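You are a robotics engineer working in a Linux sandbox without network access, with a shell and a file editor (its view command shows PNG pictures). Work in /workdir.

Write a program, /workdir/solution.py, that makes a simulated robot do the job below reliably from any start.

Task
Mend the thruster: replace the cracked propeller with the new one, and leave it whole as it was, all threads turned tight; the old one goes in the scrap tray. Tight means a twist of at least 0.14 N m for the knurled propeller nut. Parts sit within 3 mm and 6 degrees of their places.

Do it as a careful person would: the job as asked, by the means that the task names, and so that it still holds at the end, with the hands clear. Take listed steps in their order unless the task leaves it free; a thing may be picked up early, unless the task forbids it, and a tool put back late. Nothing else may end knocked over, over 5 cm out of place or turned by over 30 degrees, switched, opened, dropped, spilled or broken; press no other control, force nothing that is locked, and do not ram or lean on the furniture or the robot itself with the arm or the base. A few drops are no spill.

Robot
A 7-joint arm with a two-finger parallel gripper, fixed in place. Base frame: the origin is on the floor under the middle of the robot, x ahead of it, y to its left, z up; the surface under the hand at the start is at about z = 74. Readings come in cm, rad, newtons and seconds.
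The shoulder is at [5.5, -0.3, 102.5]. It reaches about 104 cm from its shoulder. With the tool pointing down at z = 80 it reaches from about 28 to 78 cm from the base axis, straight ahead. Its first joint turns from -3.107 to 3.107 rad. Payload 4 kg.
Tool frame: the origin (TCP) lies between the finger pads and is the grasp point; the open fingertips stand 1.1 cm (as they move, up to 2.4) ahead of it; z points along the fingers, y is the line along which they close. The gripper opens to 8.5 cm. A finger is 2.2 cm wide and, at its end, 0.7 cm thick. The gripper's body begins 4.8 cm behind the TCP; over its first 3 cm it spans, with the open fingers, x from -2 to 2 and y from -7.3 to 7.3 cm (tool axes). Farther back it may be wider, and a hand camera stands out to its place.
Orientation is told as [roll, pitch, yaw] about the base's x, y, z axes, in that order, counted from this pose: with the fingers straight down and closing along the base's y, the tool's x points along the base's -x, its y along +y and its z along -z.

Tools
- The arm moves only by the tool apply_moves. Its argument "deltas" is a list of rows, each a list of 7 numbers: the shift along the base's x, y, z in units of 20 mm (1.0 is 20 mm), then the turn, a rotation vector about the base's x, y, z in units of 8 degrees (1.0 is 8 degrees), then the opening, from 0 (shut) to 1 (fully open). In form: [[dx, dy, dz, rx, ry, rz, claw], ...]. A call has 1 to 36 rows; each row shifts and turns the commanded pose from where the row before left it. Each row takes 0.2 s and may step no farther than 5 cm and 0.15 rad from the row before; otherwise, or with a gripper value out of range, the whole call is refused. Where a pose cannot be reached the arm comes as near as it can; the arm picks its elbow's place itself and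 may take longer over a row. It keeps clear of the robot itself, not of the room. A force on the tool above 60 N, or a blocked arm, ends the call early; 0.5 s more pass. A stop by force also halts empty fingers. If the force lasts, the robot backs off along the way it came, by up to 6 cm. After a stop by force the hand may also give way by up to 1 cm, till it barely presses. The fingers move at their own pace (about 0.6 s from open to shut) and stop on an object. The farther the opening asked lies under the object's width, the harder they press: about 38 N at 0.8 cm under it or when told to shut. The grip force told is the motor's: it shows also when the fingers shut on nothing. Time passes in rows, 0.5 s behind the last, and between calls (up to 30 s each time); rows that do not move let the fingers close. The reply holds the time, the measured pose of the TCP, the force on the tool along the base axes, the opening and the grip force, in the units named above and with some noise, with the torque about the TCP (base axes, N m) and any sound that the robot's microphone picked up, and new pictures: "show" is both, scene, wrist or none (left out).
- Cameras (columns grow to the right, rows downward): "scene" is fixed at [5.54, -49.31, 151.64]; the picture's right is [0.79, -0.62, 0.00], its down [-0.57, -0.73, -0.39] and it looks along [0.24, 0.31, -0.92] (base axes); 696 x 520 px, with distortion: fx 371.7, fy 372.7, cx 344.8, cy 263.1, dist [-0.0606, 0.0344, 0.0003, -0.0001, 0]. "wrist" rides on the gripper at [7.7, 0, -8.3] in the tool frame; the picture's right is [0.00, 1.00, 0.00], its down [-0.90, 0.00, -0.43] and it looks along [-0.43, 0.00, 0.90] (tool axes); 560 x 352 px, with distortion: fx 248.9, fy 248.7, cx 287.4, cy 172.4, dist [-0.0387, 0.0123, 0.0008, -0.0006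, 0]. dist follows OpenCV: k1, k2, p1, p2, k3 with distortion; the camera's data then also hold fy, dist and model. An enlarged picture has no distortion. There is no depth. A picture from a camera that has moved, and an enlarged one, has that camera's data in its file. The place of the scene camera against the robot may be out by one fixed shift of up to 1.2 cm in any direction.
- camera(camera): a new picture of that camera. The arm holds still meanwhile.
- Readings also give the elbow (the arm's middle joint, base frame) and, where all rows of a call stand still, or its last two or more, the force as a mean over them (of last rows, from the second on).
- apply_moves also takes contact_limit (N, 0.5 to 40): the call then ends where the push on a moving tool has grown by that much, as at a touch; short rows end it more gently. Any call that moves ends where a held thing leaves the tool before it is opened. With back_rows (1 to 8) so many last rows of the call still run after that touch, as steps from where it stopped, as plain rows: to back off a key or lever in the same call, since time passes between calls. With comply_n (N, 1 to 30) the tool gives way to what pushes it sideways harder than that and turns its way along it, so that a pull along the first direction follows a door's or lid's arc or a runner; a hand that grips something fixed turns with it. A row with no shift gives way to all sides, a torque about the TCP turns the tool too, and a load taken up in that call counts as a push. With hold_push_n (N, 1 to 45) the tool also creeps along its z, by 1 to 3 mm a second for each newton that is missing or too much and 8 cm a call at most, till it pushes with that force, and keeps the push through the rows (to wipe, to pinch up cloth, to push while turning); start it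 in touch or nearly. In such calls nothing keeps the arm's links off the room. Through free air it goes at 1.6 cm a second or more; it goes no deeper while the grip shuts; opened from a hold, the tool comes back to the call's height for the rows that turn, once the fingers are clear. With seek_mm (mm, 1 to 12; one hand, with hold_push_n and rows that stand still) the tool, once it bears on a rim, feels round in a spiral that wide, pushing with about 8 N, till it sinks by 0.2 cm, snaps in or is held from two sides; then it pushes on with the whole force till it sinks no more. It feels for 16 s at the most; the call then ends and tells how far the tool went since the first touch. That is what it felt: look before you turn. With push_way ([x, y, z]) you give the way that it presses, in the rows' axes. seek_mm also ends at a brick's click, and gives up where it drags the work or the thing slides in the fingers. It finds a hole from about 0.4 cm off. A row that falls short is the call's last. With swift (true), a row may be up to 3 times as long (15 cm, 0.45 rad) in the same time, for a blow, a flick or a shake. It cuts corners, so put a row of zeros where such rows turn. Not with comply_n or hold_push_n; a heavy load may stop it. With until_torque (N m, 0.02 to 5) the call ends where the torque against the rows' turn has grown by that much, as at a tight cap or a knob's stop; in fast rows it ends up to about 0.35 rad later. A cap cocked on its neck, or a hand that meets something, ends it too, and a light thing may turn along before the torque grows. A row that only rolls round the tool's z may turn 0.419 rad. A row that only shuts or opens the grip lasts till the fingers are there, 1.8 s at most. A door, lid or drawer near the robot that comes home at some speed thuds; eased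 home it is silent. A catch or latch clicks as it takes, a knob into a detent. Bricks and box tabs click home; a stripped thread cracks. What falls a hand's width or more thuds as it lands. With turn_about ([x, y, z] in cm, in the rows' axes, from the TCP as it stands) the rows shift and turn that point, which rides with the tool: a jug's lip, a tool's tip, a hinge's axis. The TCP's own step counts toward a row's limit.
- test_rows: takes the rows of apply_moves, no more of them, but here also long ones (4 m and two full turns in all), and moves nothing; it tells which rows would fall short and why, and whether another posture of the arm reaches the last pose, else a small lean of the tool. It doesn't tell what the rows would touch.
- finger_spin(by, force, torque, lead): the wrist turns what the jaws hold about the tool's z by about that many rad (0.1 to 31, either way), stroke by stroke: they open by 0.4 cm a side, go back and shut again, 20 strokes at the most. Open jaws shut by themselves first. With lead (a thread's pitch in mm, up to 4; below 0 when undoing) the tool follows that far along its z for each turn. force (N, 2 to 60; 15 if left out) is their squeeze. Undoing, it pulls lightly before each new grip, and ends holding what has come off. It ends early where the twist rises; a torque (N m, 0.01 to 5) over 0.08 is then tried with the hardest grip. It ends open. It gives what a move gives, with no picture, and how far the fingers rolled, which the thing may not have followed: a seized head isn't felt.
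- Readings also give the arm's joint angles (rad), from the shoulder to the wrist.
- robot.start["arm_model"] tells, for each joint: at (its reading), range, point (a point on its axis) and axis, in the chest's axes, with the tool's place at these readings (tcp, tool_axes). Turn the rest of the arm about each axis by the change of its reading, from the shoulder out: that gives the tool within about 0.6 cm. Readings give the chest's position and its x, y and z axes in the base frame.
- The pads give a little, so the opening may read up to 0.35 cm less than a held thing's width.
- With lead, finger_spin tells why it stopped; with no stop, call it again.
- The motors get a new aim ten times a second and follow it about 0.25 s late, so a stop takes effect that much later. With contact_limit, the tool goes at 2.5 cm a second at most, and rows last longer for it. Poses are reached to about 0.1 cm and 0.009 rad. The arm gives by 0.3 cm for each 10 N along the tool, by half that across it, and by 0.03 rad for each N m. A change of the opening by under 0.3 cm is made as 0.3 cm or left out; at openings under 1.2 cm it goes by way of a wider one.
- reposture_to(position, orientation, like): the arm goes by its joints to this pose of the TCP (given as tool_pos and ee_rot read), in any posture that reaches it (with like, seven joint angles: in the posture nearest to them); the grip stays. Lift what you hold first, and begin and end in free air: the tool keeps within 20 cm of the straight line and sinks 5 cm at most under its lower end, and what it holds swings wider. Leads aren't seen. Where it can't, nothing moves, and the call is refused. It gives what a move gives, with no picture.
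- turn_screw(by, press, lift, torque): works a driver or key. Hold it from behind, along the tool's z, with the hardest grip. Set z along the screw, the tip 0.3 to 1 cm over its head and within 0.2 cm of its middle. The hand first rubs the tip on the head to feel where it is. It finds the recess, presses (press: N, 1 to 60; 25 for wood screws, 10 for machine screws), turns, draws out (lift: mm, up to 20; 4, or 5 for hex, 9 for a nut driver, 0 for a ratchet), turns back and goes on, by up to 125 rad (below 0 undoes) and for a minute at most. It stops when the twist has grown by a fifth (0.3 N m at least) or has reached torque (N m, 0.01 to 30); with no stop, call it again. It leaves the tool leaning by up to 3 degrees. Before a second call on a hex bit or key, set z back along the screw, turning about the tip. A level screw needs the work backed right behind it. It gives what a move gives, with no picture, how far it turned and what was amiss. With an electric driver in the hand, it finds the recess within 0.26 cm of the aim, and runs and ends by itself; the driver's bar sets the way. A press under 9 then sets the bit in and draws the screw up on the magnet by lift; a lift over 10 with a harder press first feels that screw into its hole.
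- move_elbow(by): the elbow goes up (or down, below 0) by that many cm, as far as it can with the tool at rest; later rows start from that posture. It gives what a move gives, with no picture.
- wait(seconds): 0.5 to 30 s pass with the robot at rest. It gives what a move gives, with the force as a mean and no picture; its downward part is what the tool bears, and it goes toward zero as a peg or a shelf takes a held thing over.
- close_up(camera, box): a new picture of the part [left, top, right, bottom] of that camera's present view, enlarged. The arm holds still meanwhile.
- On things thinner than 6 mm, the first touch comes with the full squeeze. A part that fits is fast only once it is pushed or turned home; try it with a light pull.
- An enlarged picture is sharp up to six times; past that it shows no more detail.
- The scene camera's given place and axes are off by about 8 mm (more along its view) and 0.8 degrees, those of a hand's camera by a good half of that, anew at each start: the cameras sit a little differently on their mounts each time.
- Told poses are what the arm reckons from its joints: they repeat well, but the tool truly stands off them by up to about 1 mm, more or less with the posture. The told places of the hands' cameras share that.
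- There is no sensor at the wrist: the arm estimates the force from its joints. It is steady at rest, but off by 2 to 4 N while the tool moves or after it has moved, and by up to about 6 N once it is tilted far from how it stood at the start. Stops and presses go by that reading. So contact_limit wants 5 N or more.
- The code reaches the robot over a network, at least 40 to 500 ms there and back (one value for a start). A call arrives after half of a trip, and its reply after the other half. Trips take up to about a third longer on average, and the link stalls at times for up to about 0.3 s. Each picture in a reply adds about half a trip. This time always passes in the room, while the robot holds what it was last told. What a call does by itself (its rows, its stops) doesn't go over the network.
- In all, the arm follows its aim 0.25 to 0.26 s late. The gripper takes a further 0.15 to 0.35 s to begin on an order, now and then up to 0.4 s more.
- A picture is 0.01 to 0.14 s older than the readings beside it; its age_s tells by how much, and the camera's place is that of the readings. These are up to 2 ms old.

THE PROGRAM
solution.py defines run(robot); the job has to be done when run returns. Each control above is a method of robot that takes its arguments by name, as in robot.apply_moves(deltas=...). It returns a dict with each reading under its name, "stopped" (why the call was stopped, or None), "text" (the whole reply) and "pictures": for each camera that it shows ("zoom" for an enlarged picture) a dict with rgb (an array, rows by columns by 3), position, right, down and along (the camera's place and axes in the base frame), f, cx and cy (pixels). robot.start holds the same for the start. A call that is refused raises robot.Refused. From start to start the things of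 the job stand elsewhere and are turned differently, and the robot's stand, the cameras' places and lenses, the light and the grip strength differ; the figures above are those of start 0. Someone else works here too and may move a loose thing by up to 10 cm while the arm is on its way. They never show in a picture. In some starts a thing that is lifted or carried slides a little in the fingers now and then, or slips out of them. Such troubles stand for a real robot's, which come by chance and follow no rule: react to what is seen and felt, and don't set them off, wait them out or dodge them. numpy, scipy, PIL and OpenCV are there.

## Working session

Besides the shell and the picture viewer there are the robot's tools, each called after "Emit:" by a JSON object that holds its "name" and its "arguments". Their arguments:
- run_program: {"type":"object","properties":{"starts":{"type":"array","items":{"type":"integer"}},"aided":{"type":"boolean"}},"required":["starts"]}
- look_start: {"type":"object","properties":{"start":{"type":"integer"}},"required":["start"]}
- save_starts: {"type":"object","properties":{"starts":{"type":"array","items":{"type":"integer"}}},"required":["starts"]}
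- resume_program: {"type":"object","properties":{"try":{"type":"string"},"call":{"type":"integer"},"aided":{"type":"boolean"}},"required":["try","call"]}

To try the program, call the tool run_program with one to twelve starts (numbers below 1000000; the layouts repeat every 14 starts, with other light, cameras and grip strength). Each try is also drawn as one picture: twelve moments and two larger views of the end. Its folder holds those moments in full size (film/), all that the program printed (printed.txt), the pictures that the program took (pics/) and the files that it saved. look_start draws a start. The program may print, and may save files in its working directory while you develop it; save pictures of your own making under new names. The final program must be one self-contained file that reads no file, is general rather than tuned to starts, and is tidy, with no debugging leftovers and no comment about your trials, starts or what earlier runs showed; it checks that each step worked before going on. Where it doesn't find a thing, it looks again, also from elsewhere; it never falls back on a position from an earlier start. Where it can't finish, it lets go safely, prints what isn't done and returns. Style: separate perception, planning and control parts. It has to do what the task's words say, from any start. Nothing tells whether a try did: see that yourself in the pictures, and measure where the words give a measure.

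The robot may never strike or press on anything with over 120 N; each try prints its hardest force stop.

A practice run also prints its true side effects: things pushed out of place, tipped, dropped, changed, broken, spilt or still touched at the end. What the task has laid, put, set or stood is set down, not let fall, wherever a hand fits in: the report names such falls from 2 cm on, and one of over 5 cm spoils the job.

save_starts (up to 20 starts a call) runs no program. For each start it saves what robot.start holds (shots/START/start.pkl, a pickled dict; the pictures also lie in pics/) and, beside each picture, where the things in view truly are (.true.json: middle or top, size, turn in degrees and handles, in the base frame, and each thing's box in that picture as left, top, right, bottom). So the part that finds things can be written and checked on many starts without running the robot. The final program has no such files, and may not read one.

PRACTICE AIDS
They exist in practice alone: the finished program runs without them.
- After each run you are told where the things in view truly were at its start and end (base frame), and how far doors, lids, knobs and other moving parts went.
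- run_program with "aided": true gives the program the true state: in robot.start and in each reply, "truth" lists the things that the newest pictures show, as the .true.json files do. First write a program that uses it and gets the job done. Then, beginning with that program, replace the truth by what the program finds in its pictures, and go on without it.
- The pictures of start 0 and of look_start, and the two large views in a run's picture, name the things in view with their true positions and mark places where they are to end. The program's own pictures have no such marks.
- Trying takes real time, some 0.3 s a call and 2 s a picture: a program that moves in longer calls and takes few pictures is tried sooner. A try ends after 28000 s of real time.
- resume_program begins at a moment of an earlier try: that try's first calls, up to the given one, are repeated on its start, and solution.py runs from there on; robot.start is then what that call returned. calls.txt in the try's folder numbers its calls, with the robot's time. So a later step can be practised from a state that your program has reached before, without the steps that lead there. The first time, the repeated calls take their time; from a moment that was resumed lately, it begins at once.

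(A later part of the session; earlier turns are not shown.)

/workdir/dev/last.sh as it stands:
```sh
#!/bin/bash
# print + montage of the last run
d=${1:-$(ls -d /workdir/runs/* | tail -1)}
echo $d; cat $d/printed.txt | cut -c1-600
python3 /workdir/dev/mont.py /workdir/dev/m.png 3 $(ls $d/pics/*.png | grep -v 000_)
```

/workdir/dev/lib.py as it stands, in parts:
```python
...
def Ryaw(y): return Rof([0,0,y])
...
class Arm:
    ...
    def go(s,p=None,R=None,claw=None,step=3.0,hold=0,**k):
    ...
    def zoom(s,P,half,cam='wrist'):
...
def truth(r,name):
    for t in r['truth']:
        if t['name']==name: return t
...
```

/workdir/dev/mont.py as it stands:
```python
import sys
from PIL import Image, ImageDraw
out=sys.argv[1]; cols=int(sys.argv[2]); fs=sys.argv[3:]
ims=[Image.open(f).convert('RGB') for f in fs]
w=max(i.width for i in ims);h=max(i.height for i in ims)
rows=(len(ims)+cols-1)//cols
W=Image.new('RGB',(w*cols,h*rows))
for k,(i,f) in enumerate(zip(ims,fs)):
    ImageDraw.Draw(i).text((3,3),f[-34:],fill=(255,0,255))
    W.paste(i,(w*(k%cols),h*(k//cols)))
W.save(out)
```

Emit:
{"name": "resume_program", "arguments": {"try": "013_start0", "call": 213, "aided": true}}

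```text
start 0: the program ran to its end; ended at 753 s after 30 calls; force stops 0; side effects: none; picture: runs/014_start0/film.png
truly, at the start (base frame, cm): new propeller middle [58.3, -38.7, 74.5], turned -173.0 degrees; knurled propeller nut middle [45.1, -52.2, 83.6], turned -135.0 degrees; yellow spinner cone middle [45.1, -52.2, 85.6], turned -135.0 degrees; cracked propeller middle [45.1, -52.2, 81.5], turned -135.0 degrees; scrap tray top [32.5, -67.6, 74.4], turned -42.0 degrees
truly, at the end (base frame, cm): new propeller middle [45.1, -52.2, 81.5], turned -135.0 degrees; blue clamp washer middle [45.1, -52.2, 82.5], turned -135.0 degrees; knurled propeller nut middle [45.1, -52.2, 83.6], turned 22.0 degrees; yellow spinner cone middle [45.1, -52.2, 85.6], turned -135.0 degrees; cracked propeller middle [32.5, -67.7, 74.9], turned -42.0 degrees; scrap tray top [32.5, -67.6, 74.4], turned -42.0 degrees; scrap tray middle [32.5, -67.6, 75.2], turned -42.0 degrees; thruster leaflet middle [63.1, -71.9, 87.3], turned -135.0 degrees; blue rubber damper middle [20.7, -75.2, 75.3], turned -135.0 degrees; blue rubber damper middle [16.5, -70.9, 75.3], turned -135.0 degrees; orange camera cradle middle [26.0, -83.3, 74.7], turned -129.0 degrees; blue rubber damper middle [16.5, -79.4, 75.3], turned -135.0 degrees; blue rubber damper middle [12.2, -75.2, 75.3], turned -135.0 degrees
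} t 733.8 p [45.12, -52.22, 87.05] rot [0.002, -0.005, 0.785] F [0.1, -0.5, 3.1] T [0.19, 0.1, 0.26] w 2.01 g 37.7 j7 -1.34 stop None | mean force: [-0.17, -0.29, 2.98]
{} t 735.2 p [45.12, -52.23, 87.05] rot [0.002, -0.005, 0.785] F [-0.2, -0.2, 4.9] T [0.2, 0.11, 0.26] w 2.01 g 37.7 j7 -1.34 stop None | mean force: [-0.35, -0.1, 4.82]
{} t 736.5 p [45.12, -52.23, 87.05] rot [0.0, -0.003, 0.785] F [-0.6, 0.4, 6.2] T [0.2, 0.1, 0.25] w 2.01 g 38.1 j7 -1.34 stop None | mean force: [-0.68, 0.33, 6.15]
{} t 737.9 p [45.12, -52.24, 87.05] rot [0.0, -0.003, 0.785] F [-0.9, 0.9, 7.5] T [0.19, 0.12, 0.25] w 2.01 g 37.7 j7 -1.34 stop None | mean force: [-1.01, 0.83, 7.41]
{} t 739.2 p [45.12, -52.25, 87.04] rot [0.0, -0.003, 0.785] F [-1.3, 1.2, 8.7] T [0.24, 0.12, 0.25] w 2.01 g 38.1 j7 -1.34 stop None | mean force: [-1.36, 1.27, 8.78]
{} t 740.5 p [45.12, -52.25, 87.04] rot [0.0, -0.003, 0.785] F [-1.7, 1.8, 10.1] T [0.24, 0.13, 0.26] w 2.01 g 37.7 j7 -1.34 stop None | mean force: [-1.68, 1.75, 10.13]
{} t 741.9 p [45.12, -52.25, 87.04] rot [-0.002, -0.004, 0.785] F [-2.2, 1.3, 11.4] T [0.24, 0.16, 0.26] w 2.01 g 37.7 j7 -1.34 stop None | mean force: [-2.4, 1.35, 11.41]
{} t 743.2 p [45.12, -52.25, 87.03] rot [-0.002, -0.004, 0.785] F [-2.3, 2.7, 12.8] T [0.23, 0.13, 0.26] w 2.01 g 37.6 j7 -1.34 stop None | mean force: [-2.34, 2.54, 12.65]
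{} t 744.6 p [45.12, -52.25, 87.03] rot [-0.002, -0.004, 0.785] F [-3.1, 2.3, 13.9] T [0.24, 0.16, 0.26] w 2.01 g 37.8 j7 -1.34 stop None | mean force: [-3.1, 2.27, 14.1]
{} t 745.9 p [45.12, -52.25, 87.03] rot [-0.002, -0.004, 0.785] F [-3.1, 3.4, 15.6] T [0.3, 0.14, 0.26] w 2.01 g 37.8 j7 -1.339 stop None | mean force: [-3.04, 3.54, 15.36]
{} t 747.2 p [45.12, -52.25, 87.03] rot [-0.003, -0.002, 0.785] F [-3.8, 2.9, 16.6] T [0.29, 0.18, 0.26] w 2.01 g 37.8 j7 -1.34 stop None | mean force: [-3.71, 3.11, 16.71]
{} t 748.5 p [45.11, -52.19, 86.94] rot [0.0, -0.005, 0.785] F [-4.0, 4.6, 17.5] T [0.46, 0.23, 0.26] w 2.01 g 37.8 j7 -1.339 stop None | mean force: [-3.9, 4.58, 17.57] heard: snap
   TRUE yellow spinner cone [45.1, -52.2, 85.6] -135.0 0 [84.3, 87.0]
{} t 750.6 p [45.11, -52.19, 86.93] rot [0.001, -0.005, 0.786] F [0.0, -0.7, 1.0] T [0.32, 0.12, 0.23] w 3.6 g 0.0 j7 -1.339 stop None | mean force: [0.04, -0.66, 1.34]
{} t 752.1 p [45.18, -52.25, 92.01] rot [0.0, -0.004, 0.786] F [0.4, -0.4, 0.1] T [0.19, 0.24, 0.12] w 3.6 g 0.0 j7 -1.349 stop None | 
   TRUE yellow spinner cone [45.1, -52.2, 85.6] -135.0 0 [84.3, 87.0]
```

```bash
cd /workdir; dev/last.sh | sed 's/stop None//; s/stop stopped in row\(...\).*/STOP\1/; s/T \[[^]]*\]//' | cut -c1-200
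```

```text
/workdir/runs/014_start0
{} t 717.8 p [35.97, -41.59, 82.0] rot [-0.002, -0.003, 0.785] F [0.3, -1.5, -0.5]  w 3.55 g 0.1 j7 -1.281  | 
{} t 719.6 p [31.75, -45.79, 81.96] rot [-0.002, -0.007, 0.786] F [0.0, -1.6, 0.4]  w 3.55 g 0.0 j7 -1.168  | 
{} t 722.0 p [31.62, -45.84, 76.62] rot [0.002, -0.005, 0.785] F [1.1, -0.1, -0.2]  w 3.55 g 0.0 j7 -1.15  | 
{} t 723.3 p [31.63, -45.84, 76.64] rot [0.002, -0.005, 0.785] F [1.1, -0.2, -0.3]  w 2.01 g 38.3 j7 -1.15  | mean force: [1.09, -0.14, -0.21]
{} t 725.1 p [31.61, -45.83, 90.04] rot [0.002, -0.003, 0.785] F [0.6, -1.0, 0.0]  w 2.01 g 38.1 j7 -1.189  | 
{} t 726.8 p [45.17, -52.27, 90.0] rot [0.004, -0.003, 0.785] F [-0.4, -0.6, -0.2]  w 2.01 g 37.8 j7 -1.347  | 
{} t 727.7 p [45.23, -52.21, 88.41] rot [0.0, -0.005, 0.785] F [0.1, -0.9, 1.1]  w 2.01 g 37.8 j7 -1.344  | 
{'contact_limit': 6} t 732.2 p [45.12, -52.21, 87.06] rot [0.002, -0.005, 0.785] F [-0.1, -0.4, 1.7]  w 2.01 g 37.9 j7 -1.34 STOP 19
   TRUE yellow spinner cone [45.1, -52.2, 85.8] -135.0 0 [84.4, 87.1]
{} t 733.8 p [45.12, -52.22, 87.05] rot [0.002, -0.005, 0.785] F [0.1, -0.5, 3.1]  w 2.01 g 37.7 j7 -1.34  | mean force: [-0.17, -0.29, 2.98]
{} t 735.2 p [45.12, -52.23, 87.05] rot [0.002, -0.005, 0.785] F [-0.2, -0.2, 4.9]  w 2.01 g 37.7 j7 -1.34  | mean force: [-0.35, -0.1, 4.82]
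{} t 736.5 p [45.12, -52.23, 87.05] rot [0.0, -0.003, 0.785] F [-0.6, 0.4, 6.2]  w 2.01 g 38.1 j7 -1.34  | mean force: [-0.68, 0.33, 6.15]
{} t 737.9 p [45.12, -52.24, 87.05] rot [0.0, -0.003, 0.785] F [-0.9, 0.9, 7.5]  w 2.01 g 37.7 j7 -1.34  | mean force: [-1.01, 0.83, 7.41]
{} t 739.2 p [45.12, -52.25, 87.04] rot [0.0, -0.003, 0.785] F [-1.3, 1.2, 8.7]  w 2.01 g 38.1 j7 -1.34  | mean force: [-1.36, 1.27, 8.78]
{} t 740.5 p [45.12, -52.25, 87.04] rot [0.0, -0.003, 0.785] F [-1.7, 1.8, 10.1]  w 2.01 g 37.7 j7 -1.34  | mean force: [-1.68, 1.75, 10.13]
{} t 741.9 p [45.12, -52.25, 87.04] rot [-0.002, -0.004, 0.785] F [-2.2, 1.3, 11.4]  w 2.01 g 37.7 j7 -1.34  | mean force: [-2.4, 1.35, 11.41]
{} t 743.2 p [45.12, -52.25, 87.03] rot [-0.002, -0.004, 0.785] F [-2.3, 2.7, 12.8]  w 2.01 g 37.6 j7 -1.34  | mean force: [-2.34, 2.54, 12.65]
{} t 744.6 p [45.12, -52.25, 87.03] rot [-0.002, -0.004, 0.785] F [-3.1, 2.3, 13.9]  w 2.01 g 37.8 j7 -1.34  | mean force: [-3.1, 2.27, 14.1]
{} t 745.9 p [45.12, -52.25, 87.03] rot [-0.002, -0.004, 0.785] F [-3.1, 3.4, 15.6]  w 2.01 g 37.8 j7 -1.339  | mean force: [-3.04, 3.54, 15.36]
{} t 747.2 p [45.12, -52.25, 87.03] rot [-0.003, -0.002, 0.785] F [-3.8, 2.9, 16.6]  w 2.01 g 37.8 j7 -1.34  | mean force: [-3.71, 3.11, 16.71]
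{} t 748.5 p [45.11, -52.19, 86.94] rot [0.0, -0.005, 0.785] F [-4.0, 4.6, 17.5]  w 2.01 g 37.8 j7 -1.339  | mean force: [-3.9, 4.58, 17.57] heard: snap
   TRUE yellow spinner cone [45.1, -52.2, 85.6] -135.0 0 [84.3, 87.0]
{} t 750.6 p [45.11, -52.19, 86.93] rot [0.001, -0.005, 0.786] F [0.0, -0.7, 1.0]  w 3.6 g 0.0 j7 -1.339  | mean force: [0.04, -0.66, 1.34]
{} t 752.1 p [45.18, -52.25, 92.01] rot [0.0, -0.004, 0.786] F [0.4, -0.4, 0.1]  w 3.6 g 0.0 j7 -1.349  | 
   TRUE yellow spinner cone [45.1, -52.2, 85.6] -135.0 0 [84.3, 87.0]
```

View /workdir/dev/m.png

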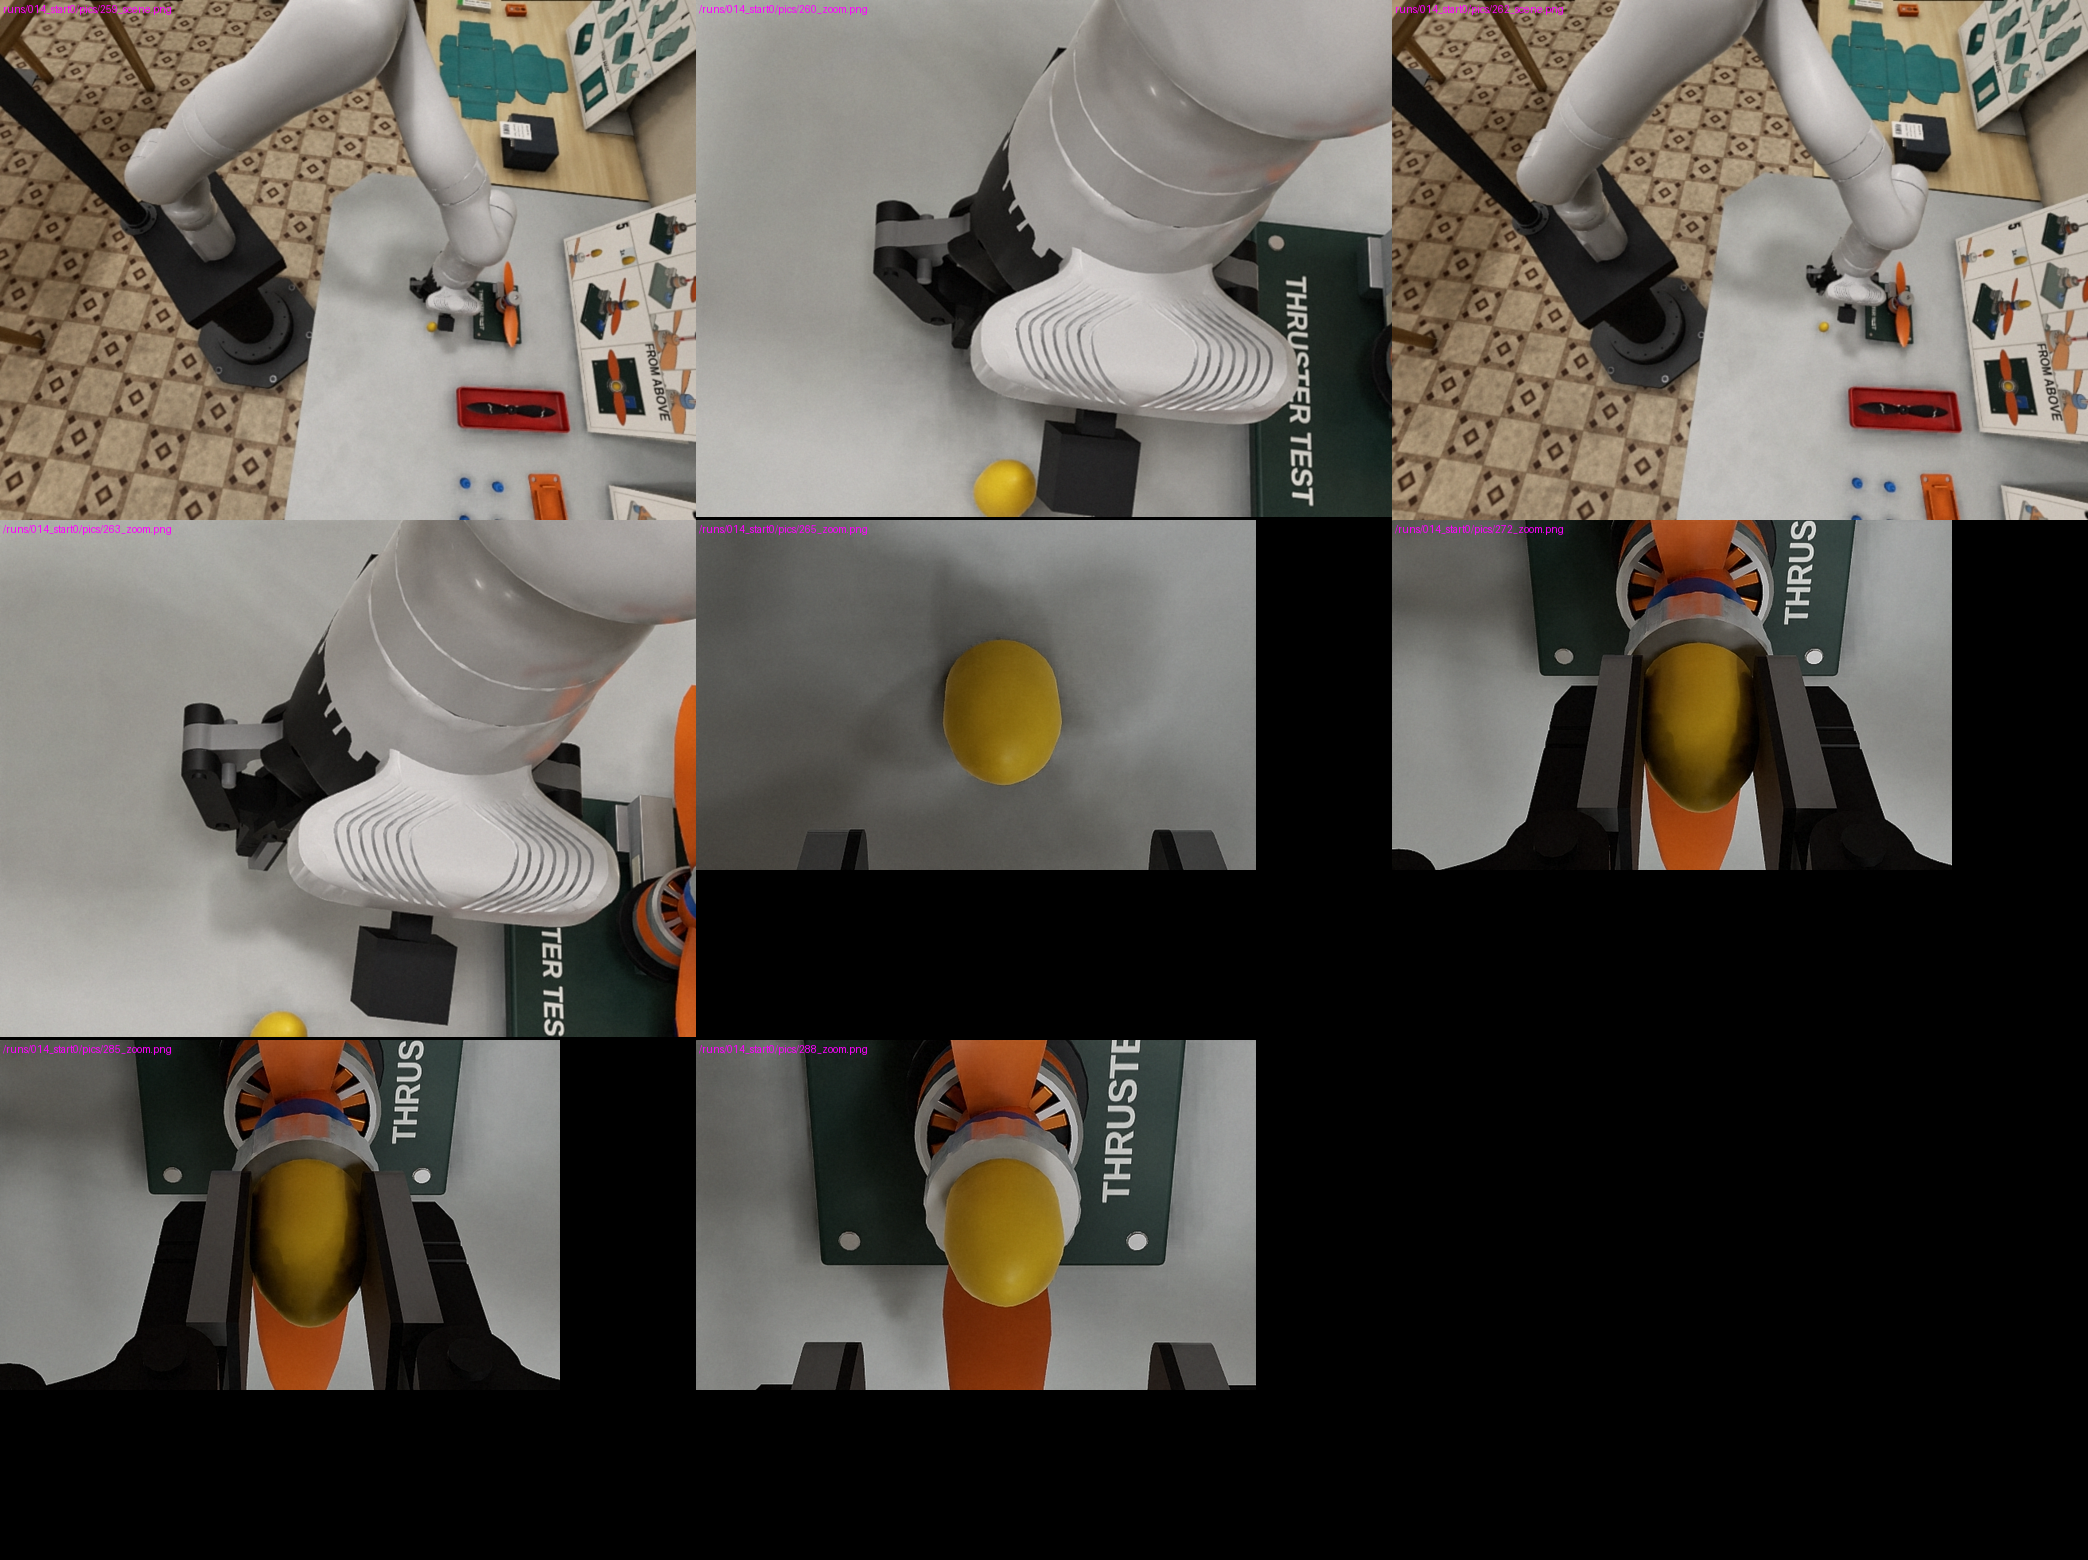

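```bash
cd /workdir; df -h . | tail -1
cat > dev/e11.py <<'EOF'
def run(robot):
    a=Arm(robot)
    c=truth(robot.start,'yellow spinner cone'); S=np.array([*c['centre'][:2],0]); yaw=np.radians(c['yaw'])+np.pi
    n=np.array([-np.sin(yaw),np.cos(yaw),0]); t=np.array([np.cos(yaw),np.sin(yaw),0])
    a.go(S+8*n+[0,0,100],Ryaw(yaw),show='wrist')
    for dy,off,z in ((0,0*n,91),(0,5*n,95),(np.pi/2,0*n,91),(np.pi/2,5*t,96),(np.pi/2,-5*t+3*n,93),(np.pi,0*n,91),(np.pi,4*n,96)):
        a.go(S+off+[0,0,z],Ryaw(yaw+dy),show='wrist',hold=1)
        a.zoom(S+[0,0,85],2.2)
    a.go(S+10*n+[0,0,96],Ryaw(yaw+np.pi/2))
    for ang in (0.5,0.9):
        R=Rot.from_rotvec(-t*ang).as_matrix()@Ryaw(yaw+np.pi/2)
        if R[:,2]@n>0: R=Rot.from_rotvec(t*ang).as_matrix()@Ryaw(yaw+np.pi/2)
        a.go(S+[0,0,84]-R[:,2]*13,R,show='wrist',hold=1)
        a.zoom(S+[0,0,84],3.5)
    a.go(S+10*n+[0,0,96],Ryaw(yaw))
    for ang in (0.6,1.1):
        R=Rot.from_rotvec(-t*ang).as_matrix()@Ryaw(yaw)
        if R[:,2]@n>0: R=Rot.from_rotvec(t*ang).as_matrix()@Ryaw(yaw)
        a.go(S+[0,0,85]-R[:,2]*13,R,show='wrist',hold=1)
        a.zoom(S+[0,0,84],3.5)
EOF
cat dev/lib.py dev/e11.py > solution.py
```

```text
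/dev/vda        252G  1.5G   80G   2% /
```

Emit:
{"name": "run_program", "arguments": {"starts": [0,11], "aided": true}}

```text
start 0: the program ran to its end; ended at 38 s after 25 calls; force stops 0; side effects: none; picture: runs/015_start0/film.png
truly, at the start (base frame, cm): new propeller middle [58.3, -38.7, 74.5], turned -173.0 degrees; knurled propeller nut middle [45.1, -52.2, 83.6], turned -135.0 degrees; yellow spinner cone middle [45.1, -52.2, 85.6], turned -135.0 degrees; cracked propeller middle [45.1, -52.2, 81.5], turned -135.0 degrees; scrap tray top [32.5, -67.6, 74.4], turned -42.0 degrees
truly, at the end (base frame, cm): new propeller middle [58.3, -38.7, 74.5], turned -173.0 degrees; blue clamp washer middle [45.1, -52.2, 82.5], turned -135.0 degrees; knurled propeller nut middle [45.1, -52.2, 83.6], turned -135.0 degrees; yellow spinner cone middle [45.1, -52.2, 85.6], turned -135.0 degrees; cracked propeller middle [45.1, -52.2, 81.5], turned -135.0 degrees; scrap tray top [32.5, -67.6, 74.4], turned -42.0 degrees; scrap tray middle [32.5, -67.6, 75.2], turned -42.0 degrees; blue rubber damper middle [16.5, -70.9, 75.3], turned -135.0 degrees; thruster leaflet middle [63.1, -71.9, 87.3], turned -135.0 degrees; blue rubber damper middle [20.7, -75.2, 75.3], turned -135.0 degrees; blue rubber damper middle [12.2, -75.2, 75.3], turned -135.0 degrees; blue rubber damper middle [16.5, -79.4, 75.3], turned -135.0 degrees; orange camera cradle middle [26.0, -83.3, 74.7], turned -129.0 degrees
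{'show': 'wrist'} t 2.6 p [39.49, -46.58, 99.98] rot [0.0, -0.002, 0.787] F [0.3, -0.8, 0.9] T [0.22, 0.07, 0.35] w 8.52 g 0.0 j7 -1.454 stop None | 
{'show': 'wrist'} t 4.7 p [45.1, -52.21, 90.95] rot [0.0, -0.003, 0.784] F [-0.5, -0.3, -0.8] T [0.08, -0.13, 0.18] w 8.52 g 0.0 j7 -1.459 stop None | 
{'show': 'wrist'} t 6.6 p [41.58, -48.63, 95.05] rot [-0.003, -0.003, 0.784] F [0.8, 0.4, 0.6] T [0.04, 0.1, 0.11] w 8.52 g 0.1 j7 -1.454 stop None | 
{'show': 'wrist'} t 10.4 p [45.09, -52.16, 90.98] rot [0.0, -0.002, 2.356] F [0.2, 0.5, 0.8] T [0.01, 0.17, 0.17] w 8.52 g 0.1 j7 -0.012 stop None | 
{'show': 'wrist'} t 12.4 p [48.6, -48.6, 96.02] rot [0.002, -0.002, 2.354] F [0.4, 0.4, 0.1] T [0.02, 0.12, 0.22] w 8.52 g 0.0 j7 -0.072 stop None | 
{'show': 'wrist'} t 14.6 p [39.4, -53.51, 93.02] rot [0.0, -0.002, 2.354] F [-0.2, 0.3, 0.7] T [0.08, 0.07, 0.26] w 8.52 g 0.1 j7 0.065 stop None | 
{'show': 'wrist'} t 18.4 p [45.09, -52.14, 90.96] rot [0.0, -0.002, -2.354] F [-0.4, -1.1, 0.2] T [0.09, -0.04, 0.19] w 8.52 g 0.1 j7 1.459 stop None | 
{'show': 'wrist'} t 20.3 p [42.2, -49.32, 96.06] rot [0.002, -0.004, -2.356] F [0.0, -0.1, 0.7] T [0.04, -0.05, 0.05] w 8.52 g 0.1 j7 1.435 stop None | 
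{} t 23.9 p [38.01, -45.14, 95.99] rot [-0.002, -0.002, 2.358] F [0.1, -0.4, 0.0] T [0.29, -0.09, 0.11] w 8.52 g 0.1 j7 -0.026 stop None | 
{'show': 'wrist'} t 25.6 p [40.69, -47.8, 95.47] rot [0.0, 0.503, 2.361] F [1.0, -0.4, 1.1] T [0.34, 0.33, 0.42] w 8.52 g 0.2 j7 -0.152 stop None | 
{'show': 'wrist'} t 28.0 p [37.93, -44.93, 92.11] rot [-0.002, 0.901, 2.358] F [0.4, -1.0, 0.7] T [0.41, 0.07, 0.67] w 8.52 g 0.1 j7 -0.14 stop None | 
{} t 31.8 p [38.1, -45.06, 95.96] rot [0.003, 0.002, 0.789] F [0.9, -0.5, 1.2] T [0.07, 0.0, 0.25] w 8.52 g 0.0 j7 -1.124 stop None | 
{'show': 'wrist'} t 33.7 p [39.94, -47.07, 95.74] rot [-0.599, -0.003, 0.786] F [-0.1, -1.0, 0.8] T [0.34, 0.21, 0.41] w 8.52 g 0.1 j7 -0.649 stop None | 
{'show': 'wrist'} t 37.7 p [36.99, -44.06, 90.95] rot [-1.099, 0.002, 0.786] F [-0.4, -1.6, 0.7] T [0.41, 0.14, 0.78] w 8.52 g 0.0 j7 -0.969 stop None |

start 11: the program ran to its end; ended at 26 s after 25 calls; force stops 0; side effects: none; picture: runs/015_start11/film.png
truly, at the start (base frame, cm): new propeller middle [56.4, 1.0, 74.5], turned -176.0 degrees; blue clamp washer middle [58.8, -10.0, 82.5], turned -90.0 degrees; knurled propeller nut middle [58.8, -10.0, 83.6], turned -90.0 degrees; yellow spinner cone middle [58.8, -10.0, 85.6], turned -90.0 degrees; cracked propeller middle [58.8, -10.0, 81.5], turned -90.0 degrees; scrap tray top [51.4, -22.5, 74.4], turned -30.0 degrees
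truly, at the end (base frame, cm): new propeller middle [56.4, 1.0, 74.5], turned -176.0 degrees; blue clamp washer middle [58.8, -10.0, 82.5], turned -90.0 degrees; knurled propeller nut middle [58.8, -10.0, 83.6], turned -90.0 degrees; yellow spinner cone middle [58.8, -10.0, 85.6], turned -90.0 degrees; cracked propeller middle [58.8, -10.0, 81.5], turned -90.0 degrees; scrap tray top [51.4, -22.5, 74.4], turned -30.0 degrees; scrap tray middle [51.4, -22.5, 75.2], turned -30.0 degrees
d 0.0 rad)
{'show': 'wrist'} t 5.1 p [43.15, -5.83, 106.18] rot [-0.003, -0.005, 0.887] F [-0.1, -0.1, 0.6] T [0.0, -0.04, -0.01] w 8.52 g 0.1 j7 3.054 stop None | 
{'show': 'wrist'} t 6.3 p [43.17, -5.69, 105.89] rot [-0.01, -0.001, 0.944] F [-0.9, -1.1, 0.5] T [0.09, -0.22, 0.22] w 8.52 g 0.1 j7 3.06 stop None | out of reach, approached as far as the arm can: row 1 (row 1: joint 6, 7 at its end (1 is at the shoulder); short by 0.4 cm and 0.07 rad)
{'show': 'wrist'} t 8.0 p [43.21, -0.65, 110.95] rot [-0.01, 0.0, 0.944] F [-0.5, -0.3, 0.9] T [-0.03, -0.03, 0.02] w 8.52 g 0.1 j7 3.033 stop None | 
{'show': 'wrist'} t 9.4 p [42.11, -3.92, 109.82] rot [-0.014, -0.011, 0.937] F [-0.7, 0.9, 0.2] T [-0.16, -0.04, 0.01] w 8.52 g 0.0 j7 3.053 stop None | out of reach, approached as far as the arm can: row 2 (row 2: joint 6, 7 at its end (1 is at the shoulder); short by 1.9 cm and 0.0 rad)
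{'show': 'wrist'} t 10.5 p [42.06, -3.81, 109.75] rot [-0.016, -0.009, 0.944] F [-0.6, 0.2, 0.2] T [-0.09, -0.09, 0.04] w 8.52 g 0.0 j7 3.058 stop None | out of reach, approached as far as the arm can: row 1 (row 1: joint 6, 7 at its end (1 is at the shoulder); short by 0.5 cm and 0.122 rad)
{'show': 'wrist'} t 12.1 p [40.73, -3.7, 111.3] rot [-0.018, -0.016, 0.935] F [-0.7, 0.4, -0.3] T [-0.17, -0.25, 0.01] w 8.52 g 0.1 j7 3.056 stop None | out of reach, approached as far as the arm can: row 2 (row 2: joint 6, 7 at its end (1 is at the shoulder); short by 2.2 cm and 0.0 rad)
{} t 15.4 p [34.71, -3.66, 111.3] rot [-0.018, -0.015, -0.634] F [0.7, 0.7, 0.8] T [-0.14, 0.06, 0.09] w 8.52 g 0.1 j7 1.923 stop None | 
{'show': 'wrist'} t 17.1 p [38.38, -3.66, 110.7] rot [0.3, -0.408, -0.704] F [-0.8, 1.6, 0.9] T [-0.22, -0.01, 0.29] w 8.52 g 0.0 j7 1.695 stop None | 
{'show': 'wrist'} t 18.8 p [34.42, -3.69, 107.33] rot [0.634, -0.697, -0.873] F [-0.8, 0.3, 2.3] T [0.03, 0.16, 0.27] w 8.52 g 0.0 j7 1.276 stop None | 
{} t 22.4 p [34.63, -3.72, 111.32] rot [-0.014, -0.012, -2.203] F [-0.4, 0.5, 0.3] T [-0.2, -0.1, 0.18] w 8.52 g 0.0 j7 0.96 stop None | 
{'show': 'wrist'} t 24.2 p [37.27, -3.65, 111.03] rot [0.48, 0.33, -2.126] F [-2.0, 0.7, 2.3] T [-0.28, -0.18, -0.05] w 8.52 g 0.0 j7 0.545 stop None | 
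{'show': 'wrist'} t 26.0 p [34.36, -3.68, 107.71] rot [0.819, 0.487, -1.986] F [-0.9, 0.7, 1.4] T [-0.03, 0.23, 0.13] w 8.52 g 0.1 j7 0.492 stop None | out of reach, approached as far as the arm can: row 3 (row 3: joint 4 at its end (1 is at the shoulder); short by 0.5 cm and 0.035 rad)
```

```bash
cd /workdir; ls runs | tail -2; python3 dev/mont.py dev/m.png 4 $(ls runs/015_start0/pics/*.png | grep -v 000_ | tail -12)
```

```text
015_start0
015_start11
```

View /workdir/dev/m.png

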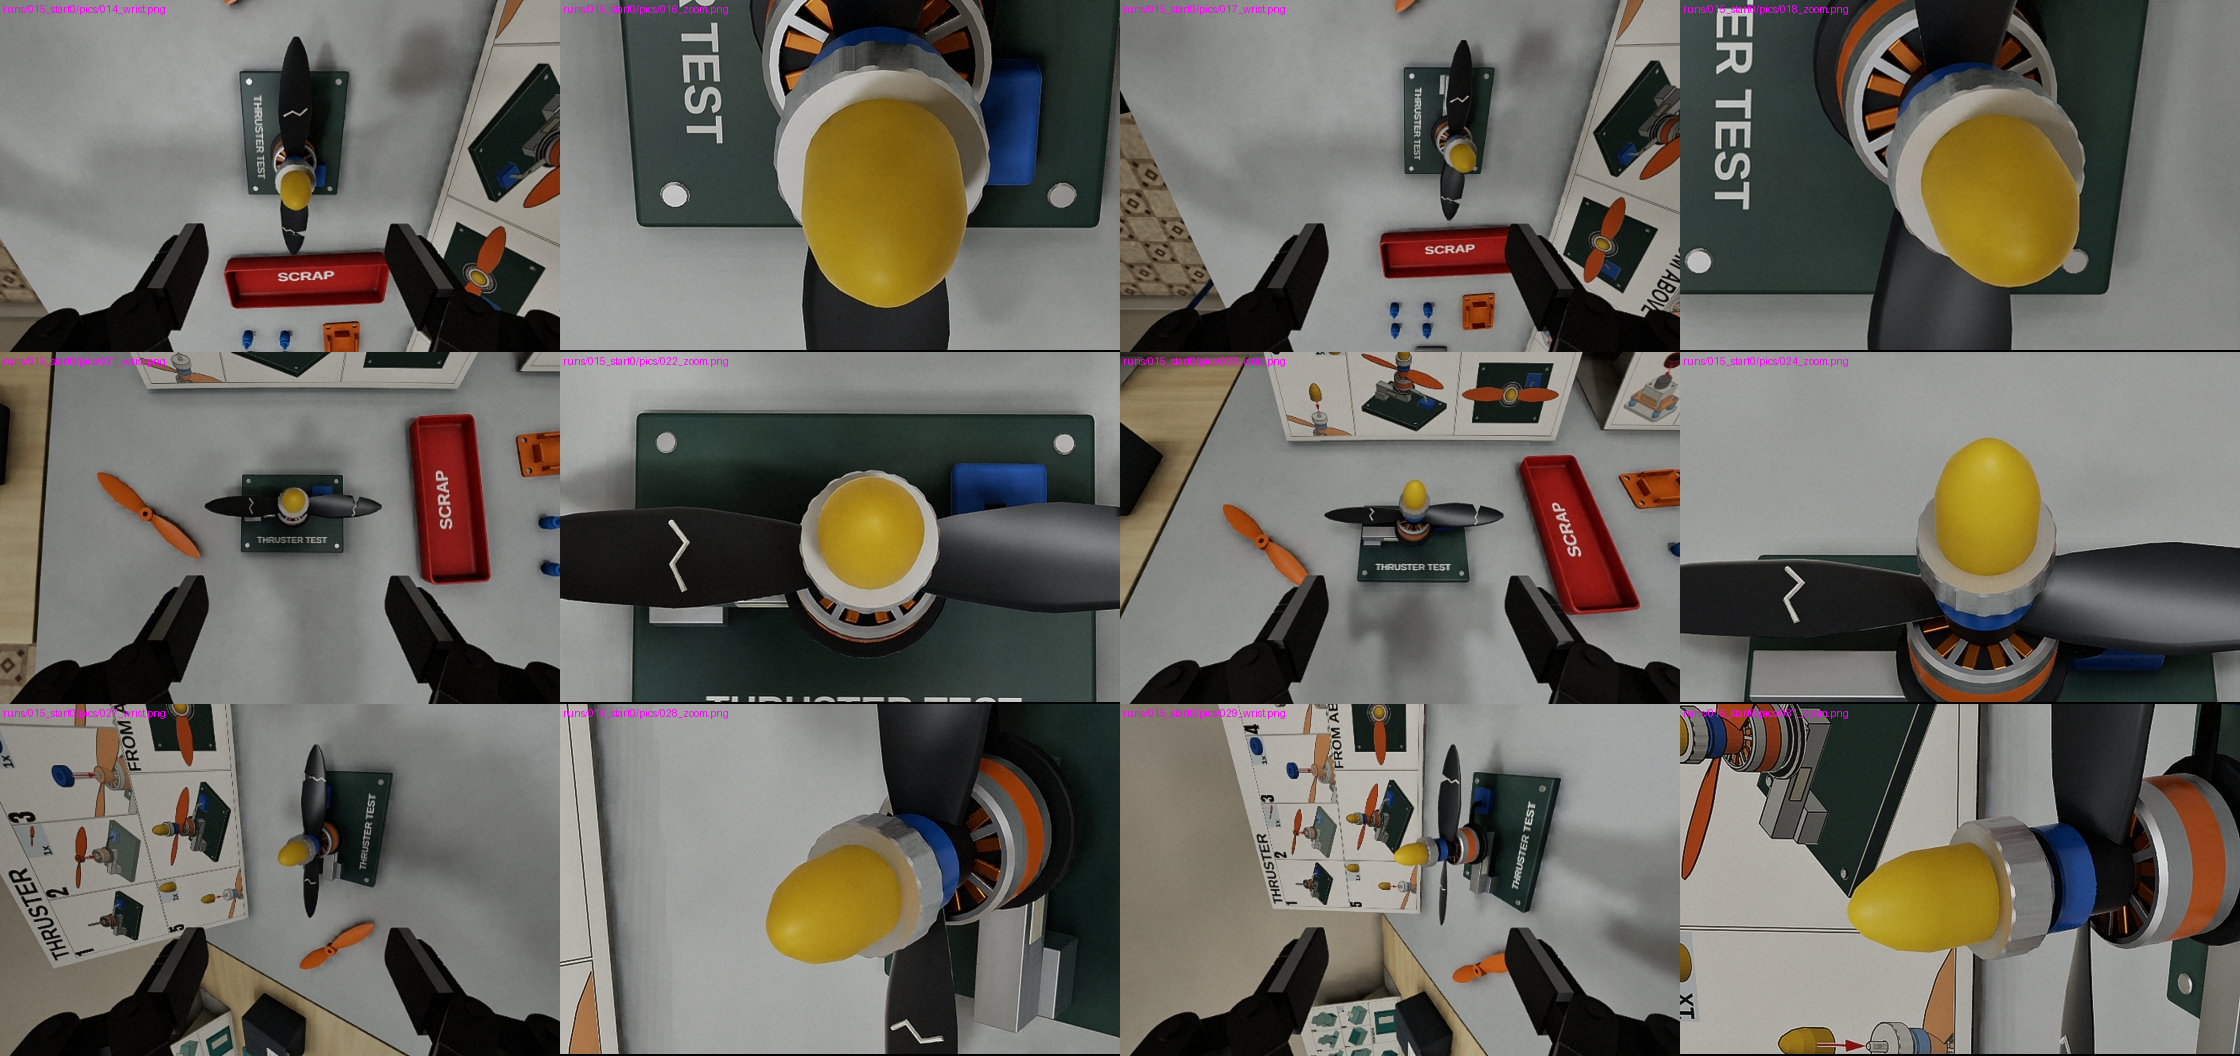

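```bash
cd /workdir; cat > dev/geo.py <<'EOF'
import numpy as np, cv2, json, glob
from scipy.spatial.transform import Rotation as Rot
from scipy.optimize import least_squares
class V:
    def __init__(s,path,m=np.zeros(6)):
        s.path=path; j=json.load(open(path[:-4]+'.json')); s.j=j
        s.rgb=cv2.imread(path)[:,:,::-1].copy()
        s.C0=np.array(j['position']); s.A0=np.array([j['right'],j['down'],j['along']])
        s.K=np.array([[j['f'],0,j['cx']],[0,j.get('fy',j['f']),j['cy']],[0,0,1.]]); s.d=np.array(j.get('dist',[0,0,0,0,0]),float)
        s.set(m)
    def set(s,m):
        s.C=s.C0+s.A0.T@m[:3]; s.A=Rot.from_rotvec(m[3:6]).as_matrix()@s.A0; return s
    def proj(s,P):
        q=(np.asarray(P)-s.C)@s.A.T; x=q[...,0]/q[...,2]; y=q[...,1]/q[...,2]; r2=x*x+y*y; k1,k2,p1,p2,k3=s.d
        g=1+k1*r2+k2*r2*r2
        xd=x*g+2*p1*x*y+p2*(r2+2*x*x); yd=y*g+p1*(r2+2*y*y)+2*p2*x*y
        return np.stack([s.K[0,0]*xd+s.K[0,2],s.K[1,1]*yd+s.K[1,2]],-1)
    def ray(s,uv):
        n=cv2.undistortPoints(np.array(uv,float).reshape(-1,1,2),s.K,s.d).reshape(-1,2)
        return np.c_[n,np.ones(len(n))]@s.A
    def plane(s,uv,z):
        r=s.ray(uv); return s.C+r*((z-s.C[2])/r[:,2])[:,None]
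def yellow(rgb):
    f=cv2.GaussianBlur(rgb.astype(np.float32),(0,0),0.8); r,g,b=f[...,0],f[...,1],f[...,2]
    return (g-b)/(g+10)*(g>0.62*r)
def cone_support(v,dirs):
    y=yellow(v.rgb); m=(y>0.45).astype(np.uint8)
    n,l,st,c=cv2.connectedComponentsWithStats(m); k=1+np.argmax(st[1:,4])
    cs,_=cv2.findContours((l==k).astype(np.uint8),cv2.RETR_EXTERNAL,cv2.CHAIN_APPROX_NONE)
    pts=cs[0][:,0].astype(float)
    return (pts@dirs.T).max(0)+0.3,pts
if __name__=='__main__':
    fs=sorted(glob.glob('runs/015_start0/pics/*zoom.png'))+['runs/004_start0/pics/005_zoom.png','runs/004_start0/pics/008_zoom.png','runs/005_start0/pics/006_zoom.png']
    vs=[V(f) for f in fs]
    a=np.linspace(0,2*np.pi,48,endpoint=False); dirs=np.c_[np.cos(a),np.sin(a)]
    obs=[cone_support(v,dirs)[0] for v in vs]
    hs=np.array([0,.4,.8,1.2,1.5,1.8,2.05,2.3,2.5]); r0=np.array([1,1,1,.95,.88,.77,.65,.5,.3])
    def pts(X,rs,top):
        P=np.concatenate([np.c_[r*np.cos(a),r*np.sin(a),np.full(48,h)] for r,h in zip(rs,hs)]+[[[0,0,top]]])
        return P+X
    def res(x):
        P=pts(x[6:9],x[9:18],x[18])
        return np.concatenate([((v.set(x[:6]).proj(P)@dirs.T).max(0)-o) for v,o in zip(vs,obs)]+[(x[9:18]-r0)*3])
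    x=np.r_[np.zeros(6),45.1,-52.2,84.3,r0,2.62]
    s=least_squares(res,x,loss='soft_l1'); np.set_printoptions(precision=3,suppress=True,linewidth=200)
    print(s.x); r=res(s.x)[:-9].reshape(len(vs),-1)
    for f,q in zip(fs,r): print(f,q.std().round(2),q.mean().round(2),abs(q).max().round(2))
    np.save('dev/cal0.npy',s.x)
EOF
python3 dev/geo.py
```

```text
[ -0.357  -0.15    0.096  -0.002   0.007   0.002  45.085 -52.247  84.265   0.974   0.985   0.988   0.979   0.934   0.859   0.748   0.617   0.444   2.83 ]
runs/015_start0/pics/003_zoom.png 2.46 -0.23 5.17
runs/015_start0/pics/006_zoom.png 1.18 -0.03 3.59
runs/015_start0/pics/008_zoom.png 5.92 -2.45 18.56
runs/015_start0/pics/011_zoom.png 3.24 -1.74 10.79
runs/015_start0/pics/013_zoom.png 0.81 -0.13 1.93
runs/015_start0/pics/016_zoom.png 1.41 -0.29 3.4
runs/015_start0/pics/018_zoom.png 0.83 0.08 1.81
runs/015_start0/pics/022_zoom.png 0.58 0.16 1.29
runs/015_start0/pics/024_zoom.png 0.56 0.38 1.6
runs/015_start0/pics/028_zoom.png 0.73 0.12 1.93
runs/015_start0/pics/031_zoom.png 1.36 0.01 3.38
runs/004_start0/pics/005_zoom.png 1.73 -0.0 3.18
runs/004_start0/pics/008_zoom.png 5.0 -2.23 15.48
runs/005_start0/pics/006_zoom.png 0.95 0.11 2.2
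```

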